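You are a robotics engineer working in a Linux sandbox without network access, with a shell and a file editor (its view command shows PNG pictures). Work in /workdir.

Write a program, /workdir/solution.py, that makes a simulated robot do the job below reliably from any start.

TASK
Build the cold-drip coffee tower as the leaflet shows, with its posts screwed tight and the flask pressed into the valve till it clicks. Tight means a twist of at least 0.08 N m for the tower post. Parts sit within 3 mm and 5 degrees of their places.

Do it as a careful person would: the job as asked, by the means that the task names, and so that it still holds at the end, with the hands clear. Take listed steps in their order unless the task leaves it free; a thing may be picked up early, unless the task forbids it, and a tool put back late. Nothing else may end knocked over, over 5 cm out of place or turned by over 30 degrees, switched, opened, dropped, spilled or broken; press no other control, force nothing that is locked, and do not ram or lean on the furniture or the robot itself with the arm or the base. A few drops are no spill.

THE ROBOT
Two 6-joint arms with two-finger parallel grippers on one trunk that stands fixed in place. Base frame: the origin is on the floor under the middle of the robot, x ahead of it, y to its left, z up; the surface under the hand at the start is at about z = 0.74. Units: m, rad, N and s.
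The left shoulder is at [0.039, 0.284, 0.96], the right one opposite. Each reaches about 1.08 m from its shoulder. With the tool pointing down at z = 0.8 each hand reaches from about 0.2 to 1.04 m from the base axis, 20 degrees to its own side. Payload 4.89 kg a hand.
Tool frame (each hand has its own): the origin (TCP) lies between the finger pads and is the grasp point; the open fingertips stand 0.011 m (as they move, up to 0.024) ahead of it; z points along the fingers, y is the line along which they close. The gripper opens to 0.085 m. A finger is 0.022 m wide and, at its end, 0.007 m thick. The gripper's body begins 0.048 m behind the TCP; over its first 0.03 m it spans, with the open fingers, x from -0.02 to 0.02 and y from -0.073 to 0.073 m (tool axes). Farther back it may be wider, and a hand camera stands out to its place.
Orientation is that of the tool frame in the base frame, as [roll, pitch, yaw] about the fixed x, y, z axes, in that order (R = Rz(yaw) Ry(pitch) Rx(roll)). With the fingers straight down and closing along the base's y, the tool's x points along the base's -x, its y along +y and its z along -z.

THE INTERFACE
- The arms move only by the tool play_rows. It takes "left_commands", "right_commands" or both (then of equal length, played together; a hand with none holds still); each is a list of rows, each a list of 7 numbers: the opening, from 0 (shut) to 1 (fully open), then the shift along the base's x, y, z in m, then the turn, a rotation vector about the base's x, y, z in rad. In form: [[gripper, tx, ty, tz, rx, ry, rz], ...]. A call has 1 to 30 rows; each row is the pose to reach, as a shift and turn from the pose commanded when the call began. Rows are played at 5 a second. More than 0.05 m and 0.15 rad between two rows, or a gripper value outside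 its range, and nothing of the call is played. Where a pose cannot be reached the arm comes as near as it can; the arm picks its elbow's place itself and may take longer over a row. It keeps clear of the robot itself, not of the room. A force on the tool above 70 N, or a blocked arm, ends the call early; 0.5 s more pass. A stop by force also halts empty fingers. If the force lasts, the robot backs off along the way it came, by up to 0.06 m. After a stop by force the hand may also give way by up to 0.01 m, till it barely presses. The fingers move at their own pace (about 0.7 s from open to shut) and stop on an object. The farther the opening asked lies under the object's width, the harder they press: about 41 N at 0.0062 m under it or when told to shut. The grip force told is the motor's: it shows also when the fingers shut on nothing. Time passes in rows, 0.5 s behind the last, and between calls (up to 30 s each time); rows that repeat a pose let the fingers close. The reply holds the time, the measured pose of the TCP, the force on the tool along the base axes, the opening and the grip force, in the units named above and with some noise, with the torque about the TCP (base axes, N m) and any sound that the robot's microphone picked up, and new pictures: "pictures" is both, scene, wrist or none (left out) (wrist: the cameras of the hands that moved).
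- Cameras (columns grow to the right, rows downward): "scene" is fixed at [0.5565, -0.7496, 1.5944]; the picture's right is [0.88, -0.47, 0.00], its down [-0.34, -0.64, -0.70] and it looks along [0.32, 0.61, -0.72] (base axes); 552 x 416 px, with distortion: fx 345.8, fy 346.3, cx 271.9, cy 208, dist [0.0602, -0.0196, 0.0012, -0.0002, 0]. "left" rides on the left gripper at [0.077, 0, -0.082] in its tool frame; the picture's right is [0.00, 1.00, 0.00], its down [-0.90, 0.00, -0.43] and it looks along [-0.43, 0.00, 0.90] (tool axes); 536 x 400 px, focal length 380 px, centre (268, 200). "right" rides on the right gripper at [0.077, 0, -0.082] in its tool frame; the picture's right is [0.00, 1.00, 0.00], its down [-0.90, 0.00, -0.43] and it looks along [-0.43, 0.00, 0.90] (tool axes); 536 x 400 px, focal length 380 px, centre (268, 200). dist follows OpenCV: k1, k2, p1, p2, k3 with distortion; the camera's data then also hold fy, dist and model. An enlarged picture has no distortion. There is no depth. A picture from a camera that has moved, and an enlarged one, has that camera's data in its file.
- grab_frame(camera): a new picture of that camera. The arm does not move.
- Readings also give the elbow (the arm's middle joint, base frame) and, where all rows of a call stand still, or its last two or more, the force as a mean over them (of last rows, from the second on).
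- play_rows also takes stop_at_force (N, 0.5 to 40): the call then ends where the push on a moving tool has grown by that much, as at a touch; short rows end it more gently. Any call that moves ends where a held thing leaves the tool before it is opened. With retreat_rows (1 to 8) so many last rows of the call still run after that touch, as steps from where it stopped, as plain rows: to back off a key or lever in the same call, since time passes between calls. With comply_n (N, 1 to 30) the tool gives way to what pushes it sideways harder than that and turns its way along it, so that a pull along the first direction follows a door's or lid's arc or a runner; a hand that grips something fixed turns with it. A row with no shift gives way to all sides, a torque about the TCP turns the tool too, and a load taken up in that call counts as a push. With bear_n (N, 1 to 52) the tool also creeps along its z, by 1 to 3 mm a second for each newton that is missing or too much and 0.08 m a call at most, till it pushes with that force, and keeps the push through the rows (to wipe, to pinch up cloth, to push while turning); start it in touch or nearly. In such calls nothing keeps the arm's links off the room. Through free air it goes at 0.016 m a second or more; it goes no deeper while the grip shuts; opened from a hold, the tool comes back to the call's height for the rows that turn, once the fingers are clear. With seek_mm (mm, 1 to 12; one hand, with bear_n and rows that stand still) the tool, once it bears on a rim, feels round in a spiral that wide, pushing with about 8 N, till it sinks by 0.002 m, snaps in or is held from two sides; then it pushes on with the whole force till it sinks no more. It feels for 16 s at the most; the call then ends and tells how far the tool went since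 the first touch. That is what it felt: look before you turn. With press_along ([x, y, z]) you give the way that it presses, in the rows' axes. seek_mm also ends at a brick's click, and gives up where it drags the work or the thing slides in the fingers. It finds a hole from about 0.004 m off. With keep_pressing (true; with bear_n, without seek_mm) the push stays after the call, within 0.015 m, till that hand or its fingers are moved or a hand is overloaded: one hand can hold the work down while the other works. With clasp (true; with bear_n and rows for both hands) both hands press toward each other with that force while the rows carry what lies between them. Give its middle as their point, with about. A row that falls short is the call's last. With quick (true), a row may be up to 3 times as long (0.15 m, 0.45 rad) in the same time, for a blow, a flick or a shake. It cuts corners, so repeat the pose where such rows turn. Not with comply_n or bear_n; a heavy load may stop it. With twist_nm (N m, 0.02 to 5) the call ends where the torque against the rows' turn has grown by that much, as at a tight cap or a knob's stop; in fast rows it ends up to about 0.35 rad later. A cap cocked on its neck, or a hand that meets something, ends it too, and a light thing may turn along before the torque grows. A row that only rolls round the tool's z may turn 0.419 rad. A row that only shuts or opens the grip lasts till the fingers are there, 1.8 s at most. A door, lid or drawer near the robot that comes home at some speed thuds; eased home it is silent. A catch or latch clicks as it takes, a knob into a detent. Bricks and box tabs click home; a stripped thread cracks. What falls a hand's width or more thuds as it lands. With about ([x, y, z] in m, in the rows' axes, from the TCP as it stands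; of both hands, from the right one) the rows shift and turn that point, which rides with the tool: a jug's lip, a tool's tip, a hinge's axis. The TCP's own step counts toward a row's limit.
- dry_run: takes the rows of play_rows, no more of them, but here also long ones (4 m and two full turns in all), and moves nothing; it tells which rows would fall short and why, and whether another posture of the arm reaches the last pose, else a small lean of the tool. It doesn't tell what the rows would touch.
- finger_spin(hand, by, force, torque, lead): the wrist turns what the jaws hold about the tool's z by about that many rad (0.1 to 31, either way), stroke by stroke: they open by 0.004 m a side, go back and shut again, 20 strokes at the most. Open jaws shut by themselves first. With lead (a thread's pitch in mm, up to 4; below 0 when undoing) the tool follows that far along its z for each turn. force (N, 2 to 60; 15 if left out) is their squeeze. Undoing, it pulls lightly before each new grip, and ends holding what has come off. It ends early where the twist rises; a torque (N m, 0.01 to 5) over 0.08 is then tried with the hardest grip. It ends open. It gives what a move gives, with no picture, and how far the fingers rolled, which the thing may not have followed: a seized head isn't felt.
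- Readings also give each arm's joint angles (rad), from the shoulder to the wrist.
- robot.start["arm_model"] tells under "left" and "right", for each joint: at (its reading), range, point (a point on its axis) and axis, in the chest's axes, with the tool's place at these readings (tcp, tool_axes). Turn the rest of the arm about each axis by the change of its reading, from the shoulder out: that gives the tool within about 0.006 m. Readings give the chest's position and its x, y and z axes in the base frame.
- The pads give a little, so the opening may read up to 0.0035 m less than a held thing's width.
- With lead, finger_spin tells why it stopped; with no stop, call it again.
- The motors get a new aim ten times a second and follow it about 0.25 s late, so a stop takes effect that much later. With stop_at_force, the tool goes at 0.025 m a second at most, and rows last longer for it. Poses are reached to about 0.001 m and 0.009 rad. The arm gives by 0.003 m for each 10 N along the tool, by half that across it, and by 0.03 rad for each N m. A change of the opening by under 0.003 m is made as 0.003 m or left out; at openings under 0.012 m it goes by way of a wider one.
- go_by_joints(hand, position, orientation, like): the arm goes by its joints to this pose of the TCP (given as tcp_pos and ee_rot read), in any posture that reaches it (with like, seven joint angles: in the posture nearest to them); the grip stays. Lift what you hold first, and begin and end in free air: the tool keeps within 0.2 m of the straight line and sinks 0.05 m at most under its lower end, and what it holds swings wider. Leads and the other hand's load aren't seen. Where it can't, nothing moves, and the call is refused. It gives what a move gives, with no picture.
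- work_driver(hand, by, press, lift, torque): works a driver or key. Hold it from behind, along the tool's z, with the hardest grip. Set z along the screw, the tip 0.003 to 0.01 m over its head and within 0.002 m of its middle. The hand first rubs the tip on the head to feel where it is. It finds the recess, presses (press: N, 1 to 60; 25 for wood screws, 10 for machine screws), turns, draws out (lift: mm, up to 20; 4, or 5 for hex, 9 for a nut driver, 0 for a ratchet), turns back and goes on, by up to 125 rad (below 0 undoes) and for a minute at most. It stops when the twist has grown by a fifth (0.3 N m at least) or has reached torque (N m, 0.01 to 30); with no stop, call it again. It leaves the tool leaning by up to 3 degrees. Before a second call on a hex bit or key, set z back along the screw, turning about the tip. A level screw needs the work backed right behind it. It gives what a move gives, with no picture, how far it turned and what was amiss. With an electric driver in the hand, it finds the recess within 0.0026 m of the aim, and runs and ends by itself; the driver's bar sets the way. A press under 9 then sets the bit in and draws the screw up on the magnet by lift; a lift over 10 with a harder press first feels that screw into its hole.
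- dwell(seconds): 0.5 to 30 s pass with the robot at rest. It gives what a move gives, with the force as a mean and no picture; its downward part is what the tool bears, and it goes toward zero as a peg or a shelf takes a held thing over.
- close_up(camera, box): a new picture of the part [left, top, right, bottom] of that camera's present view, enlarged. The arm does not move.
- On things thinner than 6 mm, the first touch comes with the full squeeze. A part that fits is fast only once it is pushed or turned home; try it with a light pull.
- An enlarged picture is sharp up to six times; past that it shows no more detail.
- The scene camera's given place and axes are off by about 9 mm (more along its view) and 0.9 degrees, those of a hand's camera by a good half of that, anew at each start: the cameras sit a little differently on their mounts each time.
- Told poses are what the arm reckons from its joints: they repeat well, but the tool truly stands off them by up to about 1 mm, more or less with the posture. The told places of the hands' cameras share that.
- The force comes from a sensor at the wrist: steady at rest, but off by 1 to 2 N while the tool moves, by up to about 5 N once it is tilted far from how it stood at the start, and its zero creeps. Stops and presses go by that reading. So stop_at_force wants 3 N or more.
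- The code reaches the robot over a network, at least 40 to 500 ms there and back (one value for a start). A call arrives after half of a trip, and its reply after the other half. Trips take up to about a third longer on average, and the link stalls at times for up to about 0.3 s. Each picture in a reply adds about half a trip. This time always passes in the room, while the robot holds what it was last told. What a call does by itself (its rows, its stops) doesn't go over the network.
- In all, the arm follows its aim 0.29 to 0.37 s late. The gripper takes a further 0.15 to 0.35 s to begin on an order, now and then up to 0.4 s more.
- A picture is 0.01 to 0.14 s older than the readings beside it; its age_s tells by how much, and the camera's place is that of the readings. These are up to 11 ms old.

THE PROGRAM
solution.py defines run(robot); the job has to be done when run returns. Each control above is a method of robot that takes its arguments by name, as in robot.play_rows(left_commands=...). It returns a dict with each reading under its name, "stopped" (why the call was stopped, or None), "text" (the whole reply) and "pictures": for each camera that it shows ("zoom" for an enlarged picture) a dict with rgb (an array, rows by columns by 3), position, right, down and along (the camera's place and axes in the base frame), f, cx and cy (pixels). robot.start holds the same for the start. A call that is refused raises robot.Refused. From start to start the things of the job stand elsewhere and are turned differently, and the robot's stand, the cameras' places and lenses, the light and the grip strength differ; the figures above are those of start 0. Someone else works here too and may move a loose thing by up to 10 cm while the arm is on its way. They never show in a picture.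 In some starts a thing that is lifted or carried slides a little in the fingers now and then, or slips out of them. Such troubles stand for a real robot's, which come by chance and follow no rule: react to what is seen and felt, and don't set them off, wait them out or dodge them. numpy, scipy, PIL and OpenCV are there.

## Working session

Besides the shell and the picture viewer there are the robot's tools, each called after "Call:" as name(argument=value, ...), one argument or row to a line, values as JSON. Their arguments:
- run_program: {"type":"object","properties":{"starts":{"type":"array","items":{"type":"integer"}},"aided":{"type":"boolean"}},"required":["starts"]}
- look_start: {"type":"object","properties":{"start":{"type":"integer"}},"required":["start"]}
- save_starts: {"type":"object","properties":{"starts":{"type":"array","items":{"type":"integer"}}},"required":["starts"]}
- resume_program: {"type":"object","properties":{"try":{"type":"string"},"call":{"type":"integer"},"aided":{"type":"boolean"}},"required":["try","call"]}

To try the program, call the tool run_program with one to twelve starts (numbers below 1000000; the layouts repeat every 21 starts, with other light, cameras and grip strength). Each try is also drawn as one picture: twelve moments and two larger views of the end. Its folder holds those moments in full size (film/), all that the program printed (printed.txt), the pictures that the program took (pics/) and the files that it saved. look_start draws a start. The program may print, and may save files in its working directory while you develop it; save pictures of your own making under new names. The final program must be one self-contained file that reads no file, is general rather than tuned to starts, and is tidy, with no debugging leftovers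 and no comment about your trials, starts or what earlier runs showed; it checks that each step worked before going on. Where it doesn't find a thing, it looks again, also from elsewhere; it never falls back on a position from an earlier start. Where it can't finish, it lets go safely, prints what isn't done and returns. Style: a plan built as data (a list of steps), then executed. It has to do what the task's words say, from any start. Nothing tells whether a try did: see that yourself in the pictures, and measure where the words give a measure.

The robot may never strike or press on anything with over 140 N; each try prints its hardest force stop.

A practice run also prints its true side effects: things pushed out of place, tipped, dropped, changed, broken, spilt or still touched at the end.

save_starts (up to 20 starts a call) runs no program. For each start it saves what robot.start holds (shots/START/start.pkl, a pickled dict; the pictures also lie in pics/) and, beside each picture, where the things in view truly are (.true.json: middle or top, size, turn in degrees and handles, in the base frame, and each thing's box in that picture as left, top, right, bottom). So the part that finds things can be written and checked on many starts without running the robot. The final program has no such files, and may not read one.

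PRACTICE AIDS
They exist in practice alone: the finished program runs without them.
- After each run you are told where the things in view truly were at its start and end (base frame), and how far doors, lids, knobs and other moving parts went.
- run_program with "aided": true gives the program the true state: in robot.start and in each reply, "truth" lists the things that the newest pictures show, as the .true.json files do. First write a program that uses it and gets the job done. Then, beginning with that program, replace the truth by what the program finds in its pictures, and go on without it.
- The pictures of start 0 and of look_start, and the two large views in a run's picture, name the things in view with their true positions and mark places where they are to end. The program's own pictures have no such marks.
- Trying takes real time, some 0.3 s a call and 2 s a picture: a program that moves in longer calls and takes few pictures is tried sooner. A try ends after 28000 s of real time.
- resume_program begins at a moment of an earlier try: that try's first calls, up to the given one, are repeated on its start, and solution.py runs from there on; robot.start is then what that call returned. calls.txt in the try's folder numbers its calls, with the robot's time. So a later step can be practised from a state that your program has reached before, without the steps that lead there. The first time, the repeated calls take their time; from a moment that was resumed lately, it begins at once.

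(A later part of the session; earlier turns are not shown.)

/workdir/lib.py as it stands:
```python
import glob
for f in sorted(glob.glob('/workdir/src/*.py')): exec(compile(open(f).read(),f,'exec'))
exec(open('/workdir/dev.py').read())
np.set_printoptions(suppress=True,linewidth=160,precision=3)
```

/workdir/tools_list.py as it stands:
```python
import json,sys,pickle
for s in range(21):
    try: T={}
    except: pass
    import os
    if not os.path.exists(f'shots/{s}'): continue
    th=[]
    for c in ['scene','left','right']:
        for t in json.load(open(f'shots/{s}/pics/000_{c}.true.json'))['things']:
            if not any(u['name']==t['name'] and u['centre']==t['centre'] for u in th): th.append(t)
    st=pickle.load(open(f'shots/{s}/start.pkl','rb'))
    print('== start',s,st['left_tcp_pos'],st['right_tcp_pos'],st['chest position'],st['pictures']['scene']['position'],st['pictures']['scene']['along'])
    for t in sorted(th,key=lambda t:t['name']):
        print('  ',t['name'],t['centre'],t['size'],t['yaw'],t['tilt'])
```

```bash
cd /workdir; cat src/c_parts.py src/d_vision.py
```

```text
# ---------------------------------------------------------------- the parts (measures in mm, z up from the lowest point)

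HOLE_CIRCLE = 74
THIRDS = np.arange(3) * 2 * np.pi / 3


def ring(radius, z, at=(0, 0), count=48):
    angles = np.arange(count) * 2 * np.pi / count
    radius *= 1 + np.pi ** 2 / 3 / count ** 2
    return np.c_[at[0] + radius * np.cos(angles), at[1] + radius * np.sin(angles), np.full(count, z)] * MM


@dataclass
class Solid:
    """A convex piece of a part. The drum is the cylinder that stands for it as an obstacle."""
    colour: str
    points: np.ndarray
    drum: np.ndarray


def turned(colour, *profile):
    """A convex solid of revolution from pairs of radius and height. Glass shows by its inner wall."""
    radii, heights = np.array(profile, float).T * MM
    wall = 3 * MM if colour in ('glass', 'grounds', 'tan') else 0
    drum = [0, 0, (heights[0] + heights[-1]) / 2, *UP, radii.max() + wall, np.ptp(heights) / 2 + wall]
    return Solid(colour, np.vstack([ring(*pair) for pair in profile]), np.array(drum))


def holder_arm(angle, half_width, height):
    points = np.vstack([ring(half_width, z, (x, 0), 32) for x in (20, HOLE_CIRCLE) for z in (0, height)])
    length = (HOLE_CIRCLE + half_width) * MM
    drum = [*(level(angle) * length / 2 + UP * height / 2 * MM), *level(angle), (half_width + 1) * MM, length / 2]
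    return Solid('wood', points @ yawed(angle).T, np.array(drum))


def holder(hub_radius, half_width=13.8, height=15):
    return [turned('wood', (hub_radius, 0), (hub_radius, height))] + [holder_arm(a, half_width, height) for a in THIRDS]


def hole(angle, radius, z):
    return Solid('hole', ring(radius, z, HOLE_CIRCLE * level(angle), 24), None)


def rod(radius, low, high):
    return [(radius, z) for z in np.linspace(low, high, 6)]


class Kind:
    """A kind of part. It is round, or looks the same from a number of sides."""

    def __init__(self, name, solids, height=0, sides=0):
        self.name, self.solids, self.sides = name, solids, sides
        self.points = np.vstack([solid.points for solid in solids])
        self.height = max(height * MM, self.points[:, 2].max())
        self.radius = norm(self.points[:, :2], axis=1).max()


BASE = Kind('base', [turned('wood', (96, 0), (96, 22.5), (95.5, 23.5), (94.5, 24))]
            + [hole(angle, 4.5, 24) for angle in THIRDS], sides=3)
POST = Kind('post', [turned('black', *rod(9, 7.5, 134.5)), turned('black', *rod(6.5, 134.5, 269), (5.5, 270)),
                     turned('black', (4, 270), (4, 295.5), (2.7, 297))])
CARAFE = Kind('carafe', [turned('glass', (34, 3), (34, 37), (21, 79)), turned('tan', (24.5, 80.5), (24.5, 97))], 100)
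FUNNEL = Kind('funnel', [turned('white', (20.3, 0), (20.3, 7)), turned('white', (27, 7), (27, 21), (26, 22))])
LARGE_HOLDER = Kind('large holder', holder(36.7), sides=3)
SMALL_HOLDER = Kind('small holder', holder(28.6), sides=3)
CUP = Kind('cup', [turned('grounds', (24.8, 21), (24.8, 74)), turned('glass', (25, 74), (25, 98))])
SPREADER = Kind('spreader', [turned('steel', (24, 0), (24, 3)), turned('steel', (6, 3), (6, 43), (5, 44))])
FINIAL = Kind('finial', [turned('brass', (9, 0), (9, 18.5), (8.5, 20.7), (7.2, 22.3), (4.5, 23.2))])
VALVE = Kind('valve', [turned('brass', (11.5, 0), (11.5, 24)), turned('brass', (19, 24), (19, 51.2), (18.2, 52))])
FLASK = Kind('flask', [turned('red', (12, 0), (12, 20)),
                       turned('glass', *[(40 * np.sin(a), 61.5 - 40 * np.cos(a)) for a in np.linspace(0.2, 2.5, 14)]),
                       turned('tan', (24.5, 106.5), (24.5, 122))], 125)
LID = Kind('lid', [turned('wood', (20.3, 0), (20.3, 8)), turned('wood', (26, 8), (26, 17.3), (25.1, 19.2), (23, 20))])


@dataclass(eq=False)
class Thing:
    kind: Kind
    pose: Pose
    state: str = 'loose'

    def drums(self):
        drums = np.array([solid.drum for solid in self.kind.solids if solid.drum is not None])
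        return np.c_[self.pose.place(drums[:, :3]), drums[:, 3:6] @ self.pose.R.T, drums[:, 6:]]
# ---------------------------------------------------------------- pictures

# Lowest and highest log brightness, red less green and blue less green, each beside the table's own.
COLOURS = {
    'table': [(-0.7, 0.3), (-0.022, 0.03), (-0.05, 0.04)],
    'wood': [(-1.35, -0.45), (0.1, 0.3), (-0.1, 0.16)],
    'hole': [(-3.0, -1.05), (-0.1, 0.3), (-0.2, 0.25)],
    'black': [(-3.0, -0.6), (-0.06, 0.06), (-0.05, 0.2)],
    'grounds': [(-1.5, -0.65), (-0.04, 0.15), (-0.03, 0.15)],
    'glass': [(-0.6, -0.06), (-0.16, -0.045), (-0.09, 0.06)],
    'tan': [(-0.95, -0.1), (0.1, 0.4), (-0.35, -0.08)],
    'red': [(-1.1, -0.2), (0.42, 1.1), (-0.2, 0.15)],
    'brass': [(-1.4, 0.2), (0.0, 0.45), (-1.6, -0.35)],
    'white': [(-0.45, 0.7), (-0.1, -0.02), (0.085, 0.2)],
    'steel': [(-0.55, 0.7), (-0.12, 0.0), (0.08, 0.28)],
}
COLOUR_BLUR = np.array([0.15, 0.02, 0.03])
CONTRAST = np.array([[1 / 3, 1 / 3, 1 / 3], [2, -2, 0], [0, -1.5, 1.5]]).T


def likeness(tones, colour):
    low, high = np.array(COLOURS[colour]).T
    return np.exp(-((np.maximum(0, np.maximum(low - tones, tones - high)) / COLOUR_BLUR) ** 2).sum(-1))


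class View:
    """A picture of a hand camera, with its colours told beside the table's."""

    def __init__(self, arm, picture):
        self.arm, self.tool, self.width = arm, arm.pose, arm.width
        self.focal, self.centre = picture['f'], np.array([picture['cx'], picture['cy']]) - 0.5
        self.size = np.array(picture['rgb'].shape[1::-1])
        self.rgb = cv2.GaussianBlur(picture['rgb'].astype(np.float32), (0, 0), 0.7)
        red, green, blue = cv2.split(np.log(self.rgb + 8))
        self.tones = np.dstack([(red + green + blue) / 3, red - green, blue - green])
        if arm.table_tint is None:
            arm.table_tint = np.median(self.tones[90:280, 130:-130, 1:], axis=(0, 1))
        self.tones[..., 1:] -= arm.table_tint
        bare = (np.abs(self.tones[..., 1:]) < 0.03).all(-1) & (self.tones[..., 0] > 4.2)
        self.tones[..., 0] -= np.median(self.tones[bare, 0]) if bare.sum() > 2000 else 4.9

    @property
    def camera(self):
        return self.tool @ self.arm.mount

    def project(self, points):
        local = self.camera.inverse().place(points)
        return self.focal * local[:, :2] / np.maximum(local[:, 2:], 1e-3) + self.centre

    def rays(self, pixels):
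        return np.c_[(np.atleast_2d(pixels) - self.centre) / self.focal, np.ones(np.size(pixels) // 2)] @ self.camera.R.T

    def at_height(self, pixels, z):
        rays, eye = self.rays(pixels), self.camera.p
        return eye + rays * (z - eye[2]) / np.minimum(rays[:, 2:], -1e-3)

    def shows(self, points):
        """Which points lie inside the picture and not behind the fingers."""
        pixels = self.project(points)
        inside = (pixels > 4).all(1) & (pixels < self.size - 5).all(1)
        eye = self.tool.inverse().place(self.camera.p)
        rays = self.tool.inverse().place(points) - eye
        with np.errstate(divide='ignore'):
            leave = np.minimum((fingertip(self.width) + 0.002 - eye[2]) / rays[:, 2], (0.013 + eye[0]) / np.abs(rays[:, 0]))
        last = eye + rays * np.minimum(leave, 1)[:, None]
        enter = eye + rays * ((eye[0] - 0.013) / np.abs(rays[:, 0]).clip(1e-6))[:, None]
        blocked = (last[:, 0] < 0.013) & (np.abs(last[:, 1]) > self.width / 2 - 0.001)
        return inside & ~(blocked & (np.abs(enter[:, 1]) < self.width / 2 + 0.012 + 0.7 * np.abs(enter[:, 2] - 0.02)))

    def hull(self, thing, solid):
        """The corners of a solid's outline, as points of the part and as pixels."""
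        points = solid.points[self.camera.inverse().place(thing.pose.place(solid.points))[:, 2] > 0.025]
        if len(points) < 3:
            return np.zeros((0, 3)), np.zeros((0, 2))
        pixels = self.project(thing.pose.place(points))
        corners = cv2.convexHull(pixels.astype(np.float32), returnPoints=False)[:, 0]
        return points[corners], pixels[corners]

    def cover(self, things, grow=0):
        """The pixels that these things take up."""
        mask = np.zeros(self.size[::-1], np.uint8)
        for thing in things:
            for solid in thing.kind.solids:
                pixels = self.hull(thing, solid)[1]
                if len(pixels):
                    cv2.fillConvexPoly(mask, (pixels * 8).round().astype(np.int32), 1, shift=3)
        return cv2.dilate(mask, np.ones((2 * grow + 1,) * 2)) > 0

    def outline(self, thing, others):
        """Points of the part on its visible outline, with normals and colours, and the share that is visible."""
        hulls = [(other, solid, *self.hull(other, solid)) for other in {thing, *others} for solid in other.kind.solids]
        hulls = [hull for hull in hulls if len(hull[2]) > 2]
        found, whole = [], 0
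        for _, solid, corners, pixels in [hull for hull in hulls if hull[0] is thing]:
            sides = np.roll(pixels, -1, 0) - pixels
            ends = np.r_[0, np.cumsum(norm(sides, axis=1))]
            along = np.linspace(0, ends[-1], int(np.clip(ends[-1] / 4, 20, 150)), endpoint=False) + 1e-3
            side = np.searchsorted(ends, along) - 1
            share = ((along - ends[side]) / (ends[side + 1] - ends[side]))[:, None]
            points = corners[side] * (1 - share) + np.roll(corners, -1, 0)[side] * share
            placed = thing.pose.place(points)
            spots, outer, clear = self.project(placed), np.ones(len(points), bool), self.shows(placed)
            for other, piece, _, border in hulls:
                if piece is solid and other is thing or piece.colour == 'hole':
                    continue
                over = overlapped(spots, border)
                if piece.colour == 'glass' and other is thing and solid.colour != 'glass' or not over.any():
                    continue
                if piece.colour != solid.colour:
                    over &= placed[:, 2] < other.pose.place(piece.points)[:, 2].max() - 0.001
                outer, clear = outer & ~(over & (other is thing)), clear & ~over
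            normals = sides[side, ::-1] * [1, -1] / norm(sides[side], axis=1)[:, None]
            found.append((points[clear], normals[clear], solid.colour))
            whole += outer.sum()
        return found, sum(len(points) for points, _, _ in found) / max(whole, 1)

    def edges(self, spots, normals, colour, reach):
        """Where the colour ends along each normal, and how clear that edge is."""
        offsets = np.arange(-reach - 3, reach + 3.1, 0.5)
        across = np.array([-1, 0, 1])[:, None, None, None] * (normals[:, None, ::-1] * [1, -1])
        grid = (spots[:, None] + offsets[:, None] * normals[:, None] + across).astype(np.float32)
        rgb, tones = (np.mean([cv2.remap(image, line, None, cv2.INTER_LINEAR, borderMode=cv2.BORDER_REPLICATE)
                               for line in grid], 0) for image in (self.rgb, self.tones))
        change = gaussian_filter1d(rgb, 1.0, axis=1, order=1) / (rgb.mean((1, 2), keepdims=True) + 8)
        slope = norm(change @ CONTRAST, axis=2)
        match = likeness(tones, colour)
        ending = np.maximum(match[:, 1:-11], match[:, 3:-9]) * (1 - 0.6 * match[:, 10:-2])
        peak = (slope[:, 6:-6] >= slope[:, 5:-7]) & (slope[:, 6:-6] >= slope[:, 7:-5])
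        merit = peak * np.sqrt(slope[:, 6:-6]) * (0.15 + ending) / (1 + 0.5 * (offsets[6:-6] / reach) ** 2)
        best, rows = merit.argmax(1), np.arange(len(spots))
        before, here, after = (slope[rows, best + k] for k in (5, 6, 7))
        found = offsets[best + 6] + 0.25 * np.clip((before - after) / (before + after - 2 * here - 1e-9), -2, 2)
        return spots + found[:, None] * normals, peak[rows, best] * np.minimum(here / 0.02, 1) * (0.15 + 0.85 * ending[rows, best])


def overlapped(spots, border, margin=2.0):
    """Which pixels lie in or close to a convex polygon."""
    if (spots.min(0) > border.max(0) + margin).any() or (spots.max(0) < border.min(0) - margin).any():
        return np.zeros(len(spots), bool)
    normals = (np.roll(border, -1, 0) - border)[:, ::-1] * [1, -1]
    normals /= norm(normals, axis=1)[:, None] + 1e-9
    return (spots @ normals.T - (border * normals).sum(1)).max(1) < margin


# ---------------------------------------------------------------- fitting parts to their outlines

ON_TABLE = np.array([0.02, 0.02, 1e-6, 1e-6, 1e-6, 0.3])
MOUNT_SPREAD = np.array([0.004] * 3 + [0.007] * 3)


@dataclass
class Match:
    """The share of the outline that was in view, and the share of that which lay on an edge of the right colour."""
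    seen: float
    support: float

    def __bool__(self):
        return bool(self.seen > 0.2 and self.support > 0.5)


def fit(things, views, others=(), spread=ON_TABLE, about=None, reaches=(8, 4, 2), calibrate=False):
    """Moves the things as one body, by about the spread (shift and turn in the frame `about`), onto their edges."""
    about = about or Pose(things[0].pose.p)
    prior = 1 / np.r_[spread, MOUNT_SPREAD if calibrate else [1e-9] * 6] ** 2
    moved, match = np.zeros(12), Match(0, 0)
    for reach in reaches:
        marks, seen = [], []
        for view in views:
            for thing in things:
                pieces, share = view.outline(thing, [*things, *others])
                seen.append(share)
                marks += [(view, thing, points, normals,
                           *view.edges(view.project(thing.pose.place(points)), normals, colour, reach))
                          for points, normals, colour in pieces if len(points)]
        if not marks:
            return Match(0, 0)
        quality = np.concatenate([mark[5] for mark in marks])
        for scale in (reach, reach / 2, reach / 3, reach / 4):
            misses, slopes = map(np.concatenate, zip(*[misfit(*mark[:5], about) for mark in marks]))
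            weights = quality / (1 + (misses / scale) ** 2)
            step = -np.linalg.solve(slopes.T @ (slopes * weights[:, None]) + np.diag(prior),
                                    slopes.T @ (weights * misses) + prior * moved)
            moved += step
            change = about @ Pose(step[:3], turn(step[3:6])) @ about.inverse()
            for thing in things:
                thing.pose = change @ thing.pose
            if calibrate:
                views[0].arm.mount = views[0].arm.mount @ Pose(step[6:9], turn(step[9:]))
        match = Match(max(seen), np.mean((np.abs(misses) < 1.5) & (quality > 0.35)))
    return match


def misfit(view, thing, points, normals, edges, about):
    """The pixels by which the points miss their edges, and how that changes as the thing or the camera moves."""
    placed, camera = thing.pose.place(points), view.camera
    local = camera.inverse().place(placed)
    flat = local[:, :2] / local[:, 2:]
    slope = np.c_[normals, -(normals * flat).sum(1)] * view.focal / local[:, 2:]
    pull = slope @ camera.R.T @ about.R
    misses = ((view.focal * flat + view.centre - edges) * normals).sum(1)
    return misses, np.c_[pull, np.cross(about.inverse().place(placed), pull), -slope, -np.cross(local, slope)]
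```

```bash
cd /workdir; cat src/e_arm.py dev.py exp3.py
```

```text
# ---------------------------------------------------------------- one arm


class Slipped(Trouble):
    """The held part has left the fingers."""


class Arm:
    def __init__(self, robot, side):
        self.robot, self.side = robot, side
        self.mount, self.table_tint = CAMERA, None
        self.load = self.hold = None
        self.read(robot.start)
        self.opening = min(self.width, FULL_OPENING)

    def read(self, reply):
        def reading(name):
            return np.array(reply['%s_%s' % (self.side, name)], float)
        self.reply = reply
        self.pose = Pose(reading('tcp_pos'), Rotation.from_euler('xyz', reading('ee_rot')).as_matrix())
        self.force, self.width = reading('ft_force'), float(reading('gripper_width'))
        if self.load:
            self.load.pose = self.pose @ self.hold

    def call(self, control, **arguments):
        try:
            self.read(getattr(self.robot, control)(**arguments))
        except self.robot.Refused as refusal:
            raise Trouble('%s was refused: %s' % (control, refusal))
        stop = self.reply['stopped']
        if self.load and stop and 'left the tool' in stop:
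            raise Slipped('the %s slipped out of the fingers' % self.load.kind.name)
        return stop

    def rows(self, steps, **options):
        """Plays rows of shift and turn, and tells why they were stopped, if they were."""
        rows = np.c_[np.full(len(steps), self.opening / FULL_OPENING), steps]
        stop = self.call('play_rows', **{self.side + '_commands': rows.tolist()}, **options)
        if any('out of reach' in key for key in self.reply):
            raise Trouble('the %s arm fell short' % self.side)
        return stop

    def play(self, poses, **options):
        """Takes the tool through the poses, one a row."""
        while len(poses.p):
            steps = np.c_[poses.p - self.pose.p, turn_of(poses.R @ self.pose.R.T)][:30]
            count = np.r_[norm(steps[:, 3:], axis=1) < 2.3, False].argmin()
            stop = self.rows(steps[:count], **options)
            if stop:
                return stop
            poses = poses[count:]
        return None

    def follow(self, path, strides):
        """Runs along a dense path by at most the given stride a row, easing in and out."""
        turns = norm(turn_of(path.R[1:] @ np.swapaxes(path.R[:-1], 1, 2)), axis=1)
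        due = np.r_[0, np.cumsum(np.maximum(norm(np.diff(path.p, axis=0), axis=1) / strides, turns / 0.115) + 1e-6)]
        times = np.r_[0, np.linspace(0, due[-1], int(due[-1]) + 2), due[-1]]
        times = np.minimum((times[1:-1] + times[2:]) / 2, due[-1])
        places = np.stack([np.interp(times, due, along) for along in path.p.T], 1)
        stop = self.play(Pose(places, Slerp(due, Rotation.from_matrix(path.R))(times).as_matrix()))
        if stop:
            raise Trouble('the %s arm was stopped: %s' % (self.side, stop))

    def shift(self, goal, stride=0.015):
        self.follow(straight(self.pose, goal), stride)

    def settle(self, goal, within=0.25 * MM):
        for _ in range(3):
            if norm(goal.p - self.pose.p) < within and norm(turn_of(goal.R @ self.pose.R.T)) < 0.0025:
                return
            self.shift(goal)

    def feel(self, goal, force=5.0, stride=0.005):
        """Goes straight towards the goal till the tool meets that force, and tells whether it did."""
        return bool(self.play(straight(self.pose, goal, stride)[1:], stop_at_force=force))

    def set_opening(self, opening):
        self.opening = float(np.clip(opening, 0, FULL_OPENING))
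        self.rows(np.zeros((2, 6)))

    def look(self):
        self.rows(np.zeros((1, 6)), pictures='wrist')
        return View(self, self.reply['pictures'][self.side])
# ---- development helpers (not part of the final program)
import pickle, time
class View0:
    def __init__(s, arm, pic): s.pic=pic
def keep(name, arm, pic=None, **more):
    pic = pic or arm.reply['pictures'][arm.side]
    pickle.dump(dict(pic=pic, side=arm.side, tcp=arm.pose.p, R=arm.pose.R, width=arm.width, truth=arm.reply.get('truth'), **more), open(name+'.pkl','wb'))
    cv2.imwrite(name+'.png', pic['rgb'][..., ::-1])
KINDS = {'weighted tower base':BASE,'tower post':POST,'glass carafe':CARAFE,'china funnel':FUNNEL,'large cup holder':LARGE_HOLDER,'small cup holder':SMALL_HOLDER,'grounds cup':CUP,'drip spreader':SPREADER,'brass finial':FINIAL,'drip valve':VALVE,'water flask':FLASK,'flask lid':LID}
def true_things(truth):
    out=[]
    for t in truth:
        k=KINDS.get(t['name'])
        if not k: continue
        c=np.array(t['centre'],float); yaw=np.radians(t['yaw']); R=yawed(yaw+np.pi/2)
        if t['tilt']>2 and k is FLASK and t.get('handles'):
            a=np.array(t['handles'][0])-c; R=swing(UP,a/norm(a))
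        p=c-R@UP*k.height/2
        if k in (LARGE_HOLDER,SMALL_HOLDER): p=p-R@[0.0185,0,0]
        if t['tilt']==0 and abs(p[2]-TABLE)<0.001: p[2]=TABLE
        out.append(Thing(k,Pose(p,R)))
    return out
class FakeArm:
    def __init__(s, side): s.side=side; s.mount=CAMERA; s.table_tint=None
def load_views(pattern, arms=None):
    import glob
    arms = arms or {s:FakeArm(s) for s in SIDES}; out=[]
    for f in sorted(glob.glob(pattern)):
        d=pickle.load(open(f,'rb')); a=arms[d['side']]; a.pose=Pose(d['tcp'],d['R']); a.width=d['width']
        v=View(a,d['pic']); v.raw=d['pic']['rgb']; v.name=f.split('/')[-1][:-4]; v.data=d; out.append(v)
    return out
def overlay(view, things, others=(), scale=2, reach=2, crop=None):
    im=cv2.resize(view.raw,None,fx=scale,fy=scale,interpolation=cv2.INTER_CUBIC); allp=[]
    for t in things:
        for P,N,c in view.outline(t,[*things,*others])[0]:
            if not len(P): continue
            uv=view.project(t.pose.place(P)); q,g=view.edges(uv,N,c,reach); allp.append(uv)
            for a,b,k in zip(uv,q,g):
                ok=k>0.35 and norm(a-b)<1.5
                cv2.circle(im,tuple((((a+.5)*scale-.5)*8).round().astype(int)),8,(0,255,0) if ok else (255,0,255),-1,shift=3)
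    if crop and allp:
        c=(np.vstack(allp).min(0)+np.vstack(allp).max(0))/2*scale
        im=cv2.getRectSubPix(im,(crop,crop),tuple(map(float,c.round())))
    return im[::-1,::-1]
def sheet(ims, cols, name='v/a.png'):
    h=max(i.shape[0] for i in ims); w=max(i.shape[1] for i in ims); M=np.zeros(((len(ims)+cols-1)//cols*h,cols*w,3),np.uint8)
    for k,i in enumerate(ims): M[k//cols*h:k//cols*h+i.shape[0],k%cols*w:k%cols*w+i.shape[1]]=i
    cv2.imwrite(name,M[...,::-1])
def travel(arm, goal, drums):
    space=Space(arm.side, drums, hand_spheres(arm.opening))
    path=find_route(space, arm.pose, goal)
    arm.follow(path, np.clip(0.8*space.clearance(path)[1:],0.008,0.04))
def run(robot):
    arms={s:Arm(robot,s) for s in SIDES}
    things=true_things(robot.start['truth']); pickle.dump(robot.start['truth'],open('truth.pkl','wb'))
    fixed=np.array([[0.735,-0.30,0.752,0,0,1,0.055,0.012],[0.866,0.43,0.76,0,0,1,0.1,0.02],[1.15,-0.2,0.8,0,1,0,0.13,0.4]])
    drums=np.vstack([t.drums() for t in things]+[fixed])
    park={s:Pose(np.array([0.45,0.55*SIDES[s],1.12]),FINGERS_DOWN) for s in SIDES}
    travel(arms['left'],park['left'],drums)
    for side in ('right','left'):
        arm=arms[side]; s=SIDES[side]; arm.read(robot.dwell(seconds=0.5)); n=0
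        def shot(tag,P=None,size=0):
            nonlocal n
            v=arm.look(); pic=arm.reply['pictures'][side]; keep(f'{side}_{n:02d}_{tag}',arm,pic); n+=1
            D=Pose(np.array(pic['position']),Rotation.from_matrix(np.array([pic['right'],pic['down'],pic['along']]).T).as_matrix())@CAMERA.inverse()
            if tag=='cal': print(side,((D.p-arm.pose.p)*1000).round(1),(turn_of(D.R@arm.pose.R.T)*1000).round(1))
            if P is not None:
                u,w=v.project(P[None])[0]; h=max(34,size*380/norm(P-v.camera.p)/2); u=np.clip(u,h*1.34,536-h*1.34); w=np.clip(w,h,400-h)
                keep(f'{side}_{n:02d}_{tag}_z',arm,robot.close_up(camera=side,box=[int(u-h*1.34),int(w-h),int(u+h*1.34),int(w+h)])['pictures']['zoom']); n+=1
            return v
        travel(arm,Pose(np.array([0.57,s*0.2,1.14]),FINGERS_DOWN),drums); shot('survey')
        space=Space(side,drums,hand_spheres(0.085)); base=things[0]
        top=base.pose.p+0.024*UP; az=bearing(top-shoulder(side)); V=[]
        for dist in (0.30,0.13):
            for tilt in (0,0.2,0.35,0.5,0.65):
                R=yawed(az)@pitched(tilt)@FINGERS_DOWN@yawed(np.array([-2.0,0,2.0]))
                P=Pose(top-dist*R[:,:,2],R)
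                if (space.clearance(P)>0.015).all() and (joint_slack(posture(side,P)[0])>0.15).all(): break
            for k in ((0,1,2) if dist>0.2 else (2,1,0)):
                travel(arm,P[k],drums); V.append(shot('cal'))
        fit([base],V,things,reaches=(16,12,8,4,2,2),calibrate=True)
        names=['carafe','cup','funnel','valve','lid','flask'] if side=='right' else ['spreader','finial','large holder','small holder','post']
        for name in names:
            t=[t for t in things if t.kind.name==name][-1 if name=='post' else 0]; others=np.vstack([o.drums() for o in things if o is not t]+[fixed])
            aims=[(t.pose.place(np.array([0,0,t.kind.height/2])),max(t.kind.height*1.25,t.kind.radius*1.7))] if name!='post' else [(t.pose.place(np.array([0,0,z])),0.06) for z in (0.14,0.28)]
            for P,size in aims:
                for elevs in ([(0.0,0.1,0.15,0.2,0.3,0.45),(1.4,1.2,1.0)] if name not in('post','flask') else [(0,0.1,0.2,0.3)] if name=='post' else [(1.5,1.4,1.3)]):
                    done=False
                    for el in elevs:
                        for d in (0.22,0.3,0.4):
                            for a in np.array([0,1,-1,2,-2,3,-3,4,-4,5,-5,6,-6])*0.25+bearing(P-shoulder(side)):
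                                for roll in (0,np.pi,2.6,-2.6):
                                    C=yawed(a)@pitched(np.pi/2-el)@FINGERS_DOWN@yawed(np.pi/2+roll); G=Pose(P-d*C[:,2],C)@CAMERA.inverse()
                                    line=P-np.linspace(-0.12 if el<1 else 0,d,30)[:,None]*C[:,2]
                                    if done or G.p[0]<0.4 or (el<1 and depth_outside(line,others[:-1]).min()<min(t.kind.radius,0.03)): continue
                                    if space.clearance(stacked([G]))[0]>0.012 and joint_slack(posture(side,stacked([G]))[0])[0]>0.1:
                                        try: travel(arm,G,drums); shot(name.replace(' ',''),P,size); done=True; print(name,el,d,end='; ')
                                        except Trouble as e: print(name,e)
        travel(arm,park[side],drums)
```

```bash
cd /workdir; cat prof.py; ls runs/015_start3 | tr '\n' ' '; echo; python3 tools_list.py | head -40; cat mont.py
```

```text
exec(open('lib.py').read())
arms={s:FakeArm(s) for s in SIDES}; load_views('runs/015_start3/*_survey.pkl',arms); V=load_views('runs/015_start3/*_*_*.pkl',arms)
T=true_things(pickle.load(open('runs/014_start3/truth.pkl','rb')))
for side in SIDES: fit([T[0]],[v for v in V if v.arm.side==side and 'cal' in v.name],T,reaches=(16,12,8,4,2,2),calibrate=True)
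def thing(name): return [t for t in T if t.kind.name==name][-1 if name=='post' else 0]
def views(name,z): return [v for v in V if '_'+name.replace(' ','') in v.name and v.name.endswith('_z')==z]
def rectify(v,t,z0,z1,r,ppm):
    d=t.pose.inverse().place(v.camera.p); side=np.array([-d[1],d[0],0]); side/=norm(side)
    a,b=np.meshgrid(np.arange(-r,r,1/ppm),np.arange(z1,z0,-1/ppm)); P=t.pose.place(a.reshape(-1,1)*MM*side+b.reshape(-1,1)*MM*UP)
    im=cv2.remap(v.raw,v.project(P).reshape(*a.shape,2).astype(np.float32),None,cv2.INTER_CUBIC)
    im=(255*(im/255.)**0.7).astype(np.uint8)
    for z in range(int(np.ceil(z0/5))*5,int(z1),5):
        y=int(round((z1-z)*ppm)); im[y:y+1,::4]=(0,0,255) if z%10 else (255,0,0)
        if z%10==0: cv2.putText(im,str(z),(0,y-2),0,0.45,(255,255,0),1)
    for x in range(-int(r/5)*5,int(r),5):
        im[::4,int(round((x+r)*ppm))]=(0,0,255) if x%10 else (255,0,0)
    return im
if __name__=='__main__':
  for name in ['carafe','cup','funnel','valve','lid','spreader','finial','large holder','small holder']:
    t=thing(name); p0=t.pose.p; m=fit([t],views(name,False),T); print(name,m,((t.pose.p-p0)*1000).round(1))
  sheet([rectify(views(n,True)[0],thing(n),-5,106,42,8) for n in ('carafe','cup')],2,'v/a.png')
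  sheet([rectify(views(n,True)[0],thing(n),-4,56,31,9) for n in ('funnel','valve','lid','spreader','finial')]+[rectify(views('post',True)[0],thing('post'),110,170,31,9)],3,'v/b.png')
calls.txt film film.png left_00_survey.pkl left_00_survey.png left_01_cal.pkl left_01_cal.png left_02_cal.pkl left_02_cal.png left_03_cal.pkl left_03_cal.png left_04_cal.pkl left_04_cal.png left_05_cal.pkl left_05_cal.png left_06_cal.pkl left_06_cal.png left_07_spreader.pkl left_07_spreader.png left_08_spreader_z.pkl left_08_spreader_z.png left_09_spreader.pkl left_09_spreader.png left_10_spreader_z.pkl left_10_spreader_z.png left_11_finial.pkl left_11_finial.png left_12_finial_z.pkl left_12_finial_z.png left_13_finial.pkl left_13_finial.png left_14_finial_z.pkl left_14_finial_z.png left_15_largeholder.pkl left_15_largeholder.png left_16_largeholder_z.pkl left_16_largeholder_z.png left_17_largeholder.pkl left_17_largeholder.png left_18_largeholder_z.pkl left_18_largeholder_z.png left_19_smallholder.pkl left_19_smallholder.png left_20_smallholder_z.pkl left_20_smallholder_z.png left_21_smallholder.pkl left_21_smallholder.png left_22_smallholder_z.pkl left_22_smallholder_z.png left_23_post.pkl left_23_post.png left_24_post_z.pkl left_24_post_z.png left_25_post.pkl left_25_post.png left_26_post_z.pkl left_26_post_z.png pics printed.txt right_00_survey.pkl right_00_survey.png right_01_cal.pkl right_01_cal.png right_02_cal.pkl right_02_cal.png right_03_cal.pkl right_03_cal.png right_04_cal.pkl right_04_cal.png right_05_cal.pkl right_05_cal.png right_06_cal.pkl right_06_cal.png right_07_carafe.pkl right_07_carafe.png right_08_carafe_z.pkl right_08_carafe_z.png right_09_carafe.pkl right_09_carafe.png right_10_carafe_z.pkl right_10_carafe_z.png right_11_cup.pkl right_11_cup.png right_12_cup_z.pkl right_12_cup_z.png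 right_13_cup.pkl right_13_cup.png right_14_cup_z.pkl right_14_cup_z.png right_15_funnel.pkl right_15_funnel.png right_16_funnel_z.pkl right_16_funnel_z.png right_17_funnel.pkl right_17_funnel.png right_18_funnel_z.pkl right_18_funnel_z.png right_19_valve.pkl right_19_valve.png right_20_valve_z.pkl right_20_valve_z.png right_21_valve.pkl right_21_valve.png right_22_valve_z.pkl right_22_valve_z.png right_23_lid.pkl right_23_lid.png right_24_lid_z.pkl right_24_lid_z.png right_25_lid.pkl right_25_lid.png right_26_lid_z.pkl right_26_lid_z.png right_27_flask.pkl right_27_flask.png right_28_flask_z.pkl right_28_flask_z.png solution.py truth.pkl 
== start 0 [0.644, 0.1929, 1.0282] [0.5371, -0.2912, 1.0711] [0.0, -0.0, 0.9599] [ 0.5565 -0.7496  1.5944] [ 0.3244  0.6147 -0.7189]
   brass finial [0.671, -0.321, 0.751] [0.018, 0.018, 0.023] -32.0 0
   brass finial [0.794, -0.136, 0.751] [0.018, 0.018, 0.023] 18.0 0
   brass finial [0.901, 0.076, 0.751] [0.018, 0.018, 0.023] 0.0 0
   china funnel [0.641, -0.194, 0.751] [0.054, 0.053, 0.022] 35.0 0
   drip spreader [0.74, -0.367, 0.762] [0.048, 0.048, 0.044] -170.0 0
   drip valve [0.83, -0.08, 0.766] [0.038, 0.038, 0.052] 63.0 0
   flask lid [0.827, -0.201, 0.75] [0.052, 0.052, 0.02] 26.0 0
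   glass carafe [0.679, -0.085, 0.79] [0.074, 0.074, 0.1] -2.0 0
   grounds cup [0.87, -0.302, 0.789] [0.056, 0.056, 0.098] 173.0 0
   large cup holder [0.686, 0.316, 0.747] [0.156, 0.139, 0.015] 14.0 0
   small cup holder [0.775, 0.583, 0.747] [0.156, 0.139, 0.015] -3.0 0
   tower post [0.893, 0.385, 0.894] [0.018, 0.018, 0.297] -110.0 0
   tower post [0.874, 0.334, 0.894] [0.018, 0.018, 0.297] -110.0 0
   tower post [0.855, 0.282, 0.894] [0.018, 0.018, 0.297] -110.0 0
   water flask [0.571, -0.354, 0.781] [0.086, 0.086, 0.125] -107.0 65
   weighted tower base [0.758, 0.097, 0.752] [0.192, 0.192, 0.024] -92.0 0
== start 1 [0.6562, 0.2634, 1.0865] [0.6705, -0.2095, 1.0287] [-0.0, 0.0, 0.96] [ 0.6676 -0.8059  1.5217] [ 0.2533  0.737  -0.6267]
   brass finial [0.744, -0.295, 0.751] [0.018, 0.018, 0.023] -103.0 0
   brass finial [0.937, -0.277, 0.751] [0.018, 0.018, 0.023] 40.0 0
   brass finial [0.826, -0.346, 0.751] [0.018, 0.018, 0.023] -35.0 0
   china funnel [0.694, -0.144, 0.751] [0.054, 0.053, 0.022] 137.0 0
   drip spreader [0.647, 0.082, 0.762] [0.048, 0.048, 0.044] -7.0 0
   drip valve [1.041, 0.069, 0.766] [0.038, 0.038, 0.052] 29.0 0
   flask lid [0.973, -0.11, 0.75] [0.052, 0.052, 0.02] -127.0 0
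   glass carafe [0.863, -0.083, 0.79] [0.074, 0.074, 0.1] 84.0 0
   grounds cup [0.742, -0.382, 0.789] [0.056, 0.056, 0.098] 58.0 0
   large cup holder [0.739, 0.299, 0.747] [0.156, 0.139, 0.015] -90.0 0
   small cup holder [0.809, 0.649, 0.747] [0.156, 0.139, 0.015] -7.0 0
   tower post [0.891, 0.45, 0.894] [0.018, 0.018, 0.297] -56.0 0
   tower post [0.922, 0.405, 0.894] [0.018, 0.018, 0.297] -56.0 0
   tower post [0.953, 0.359, 0.894] [0.018, 0.018, 0.297] -56.0 0
   water flask [0.825, -0.203, 0.808] [0.086, 0.086, 0.125] -71.0 0
   weighted tower base [0.798, 0.078, 0.752] [0.192, 0.192, 0.024] 96.0 0
== start 2 [0.5522, 0.0967, 1.1327] [0.5274, -0.3245, 1.0522] [-0.0001, -0.0001, 0.9599] [ 0.3985 -0.8212  2.0027] [ 0.3186  0.5055 -0.8018]
   brass finial [0.916, 0.072, 0.751] [0.018, 0.018, 0.023] -172.0 0
   brass finial [0.63, -0.06, 0.751] [0.018, 0.018, 0.023] 66.0 0
   brass finial [0.741, -0.499, 0.751] [0.018, 0.018, 0.023] -53.0 0
   china funnel [0.737, -0.236, 0.751] [0.054, 0.053, 0.022] 117.0 0
   drip spreader [0.839, -0.41, 0.762] [0.048, 0.048, 0.044] 155.0 0
import sys,numpy as np
from PIL import Image
def mont(files,out,cols=3,rot=False,scale=1):
    ims=[np.array(Image.open(f).convert('RGB')) for f in files]
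    if rot: ims=[i[::-1,::-1] for i in ims]
    h=max(i.shape[0] for i in ims); w=max(i.shape[1] for i in ims)
    rows=(len(ims)+cols-1)//cols
    M=np.zeros((rows*h,cols*w,3),np.uint8)
    for k,i in enumerate(ims): M[k//cols*h:k//cols*h+i.shape[0],k%cols*w:k%cols*w+i.shape[1]]=i
    I=Image.fromarray(M)
    if scale!=1: I=I.resize((int(I.width*scale),int(I.height*scale)),Image.LANCZOS)
    I.save(out)
if __name__=='__main__':
    a=sys.argv[1:]; mont(a[3:],a[0],int(a[1]),'r' in a[2],float(a[2].strip('r') or 1))Traceback (most recent call last):
  File "/workdir/tools_list.py", line 14, in <module>
    print('  ',t['name'],t['centre'],t['size'],t['yaw'],t['tilt'])
    ~~~~~^^^^^^^^^^^^^^^^^^^^^^^^^^^^^^^^^^^^^^^^^^^^^^^^^^^^^^^^^
BrokenPipeError: [Errno 32] Broken pipe
```

```bash
cd /workdir; python3 mont.py v/a.png 4 r0.75 runs/014_start3/left_0[0-3]*.png runs/014_start3/right_0[0-3]*.png; ls runs/014_start3 | head -12; python3 mont.py v/b.png 4 r0.75 runs/015_start3/right_08*.png runs/015_start3/right_10*.png runs/015_start3/right_12*.png runs/015_start3/right_14*.png runs/015_start3/right_27*.png runs/015_start3/right_28*.png runs/015_start3/right_18*.png runs/015_start3/right_22*.png
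```

```text
calls.txt
film
film.png
left_0_survey.pkl
left_0_survey.png
left_1_survey.pkl
left_1_survey.png
left_2_survey.pkl
left_2_survey.png
left_3_survey.pkl
left_3_survey.png
left_4_cal.pklTraceback (most recent call last):
  File "/workdir/mont.py", line 14, in <module>
    a=sys.argv[1:]; mont(a[3:],a[0],int(a[1]),'r' in a[2],float(a[2].strip('r') or 1))
                    ~~~~^^^^^^^^^^^^^^^^^^^^^^^^^^^^^^^^^^^^^^^^^^^^^^^^^^^^^^^^^^^^^^
  File "/workdir/mont.py", line 4, in mont
    ims=[np.array(Image.open(f).convert('RGB')) for f in files]
                  ~~~~~~~~~~^^^
    fp = builtins.open(filename, "rb")
FileNotFoundError: [Errno 2] No such file or directory: 'runs/014_start3/left_0[0-3]*.png'
```

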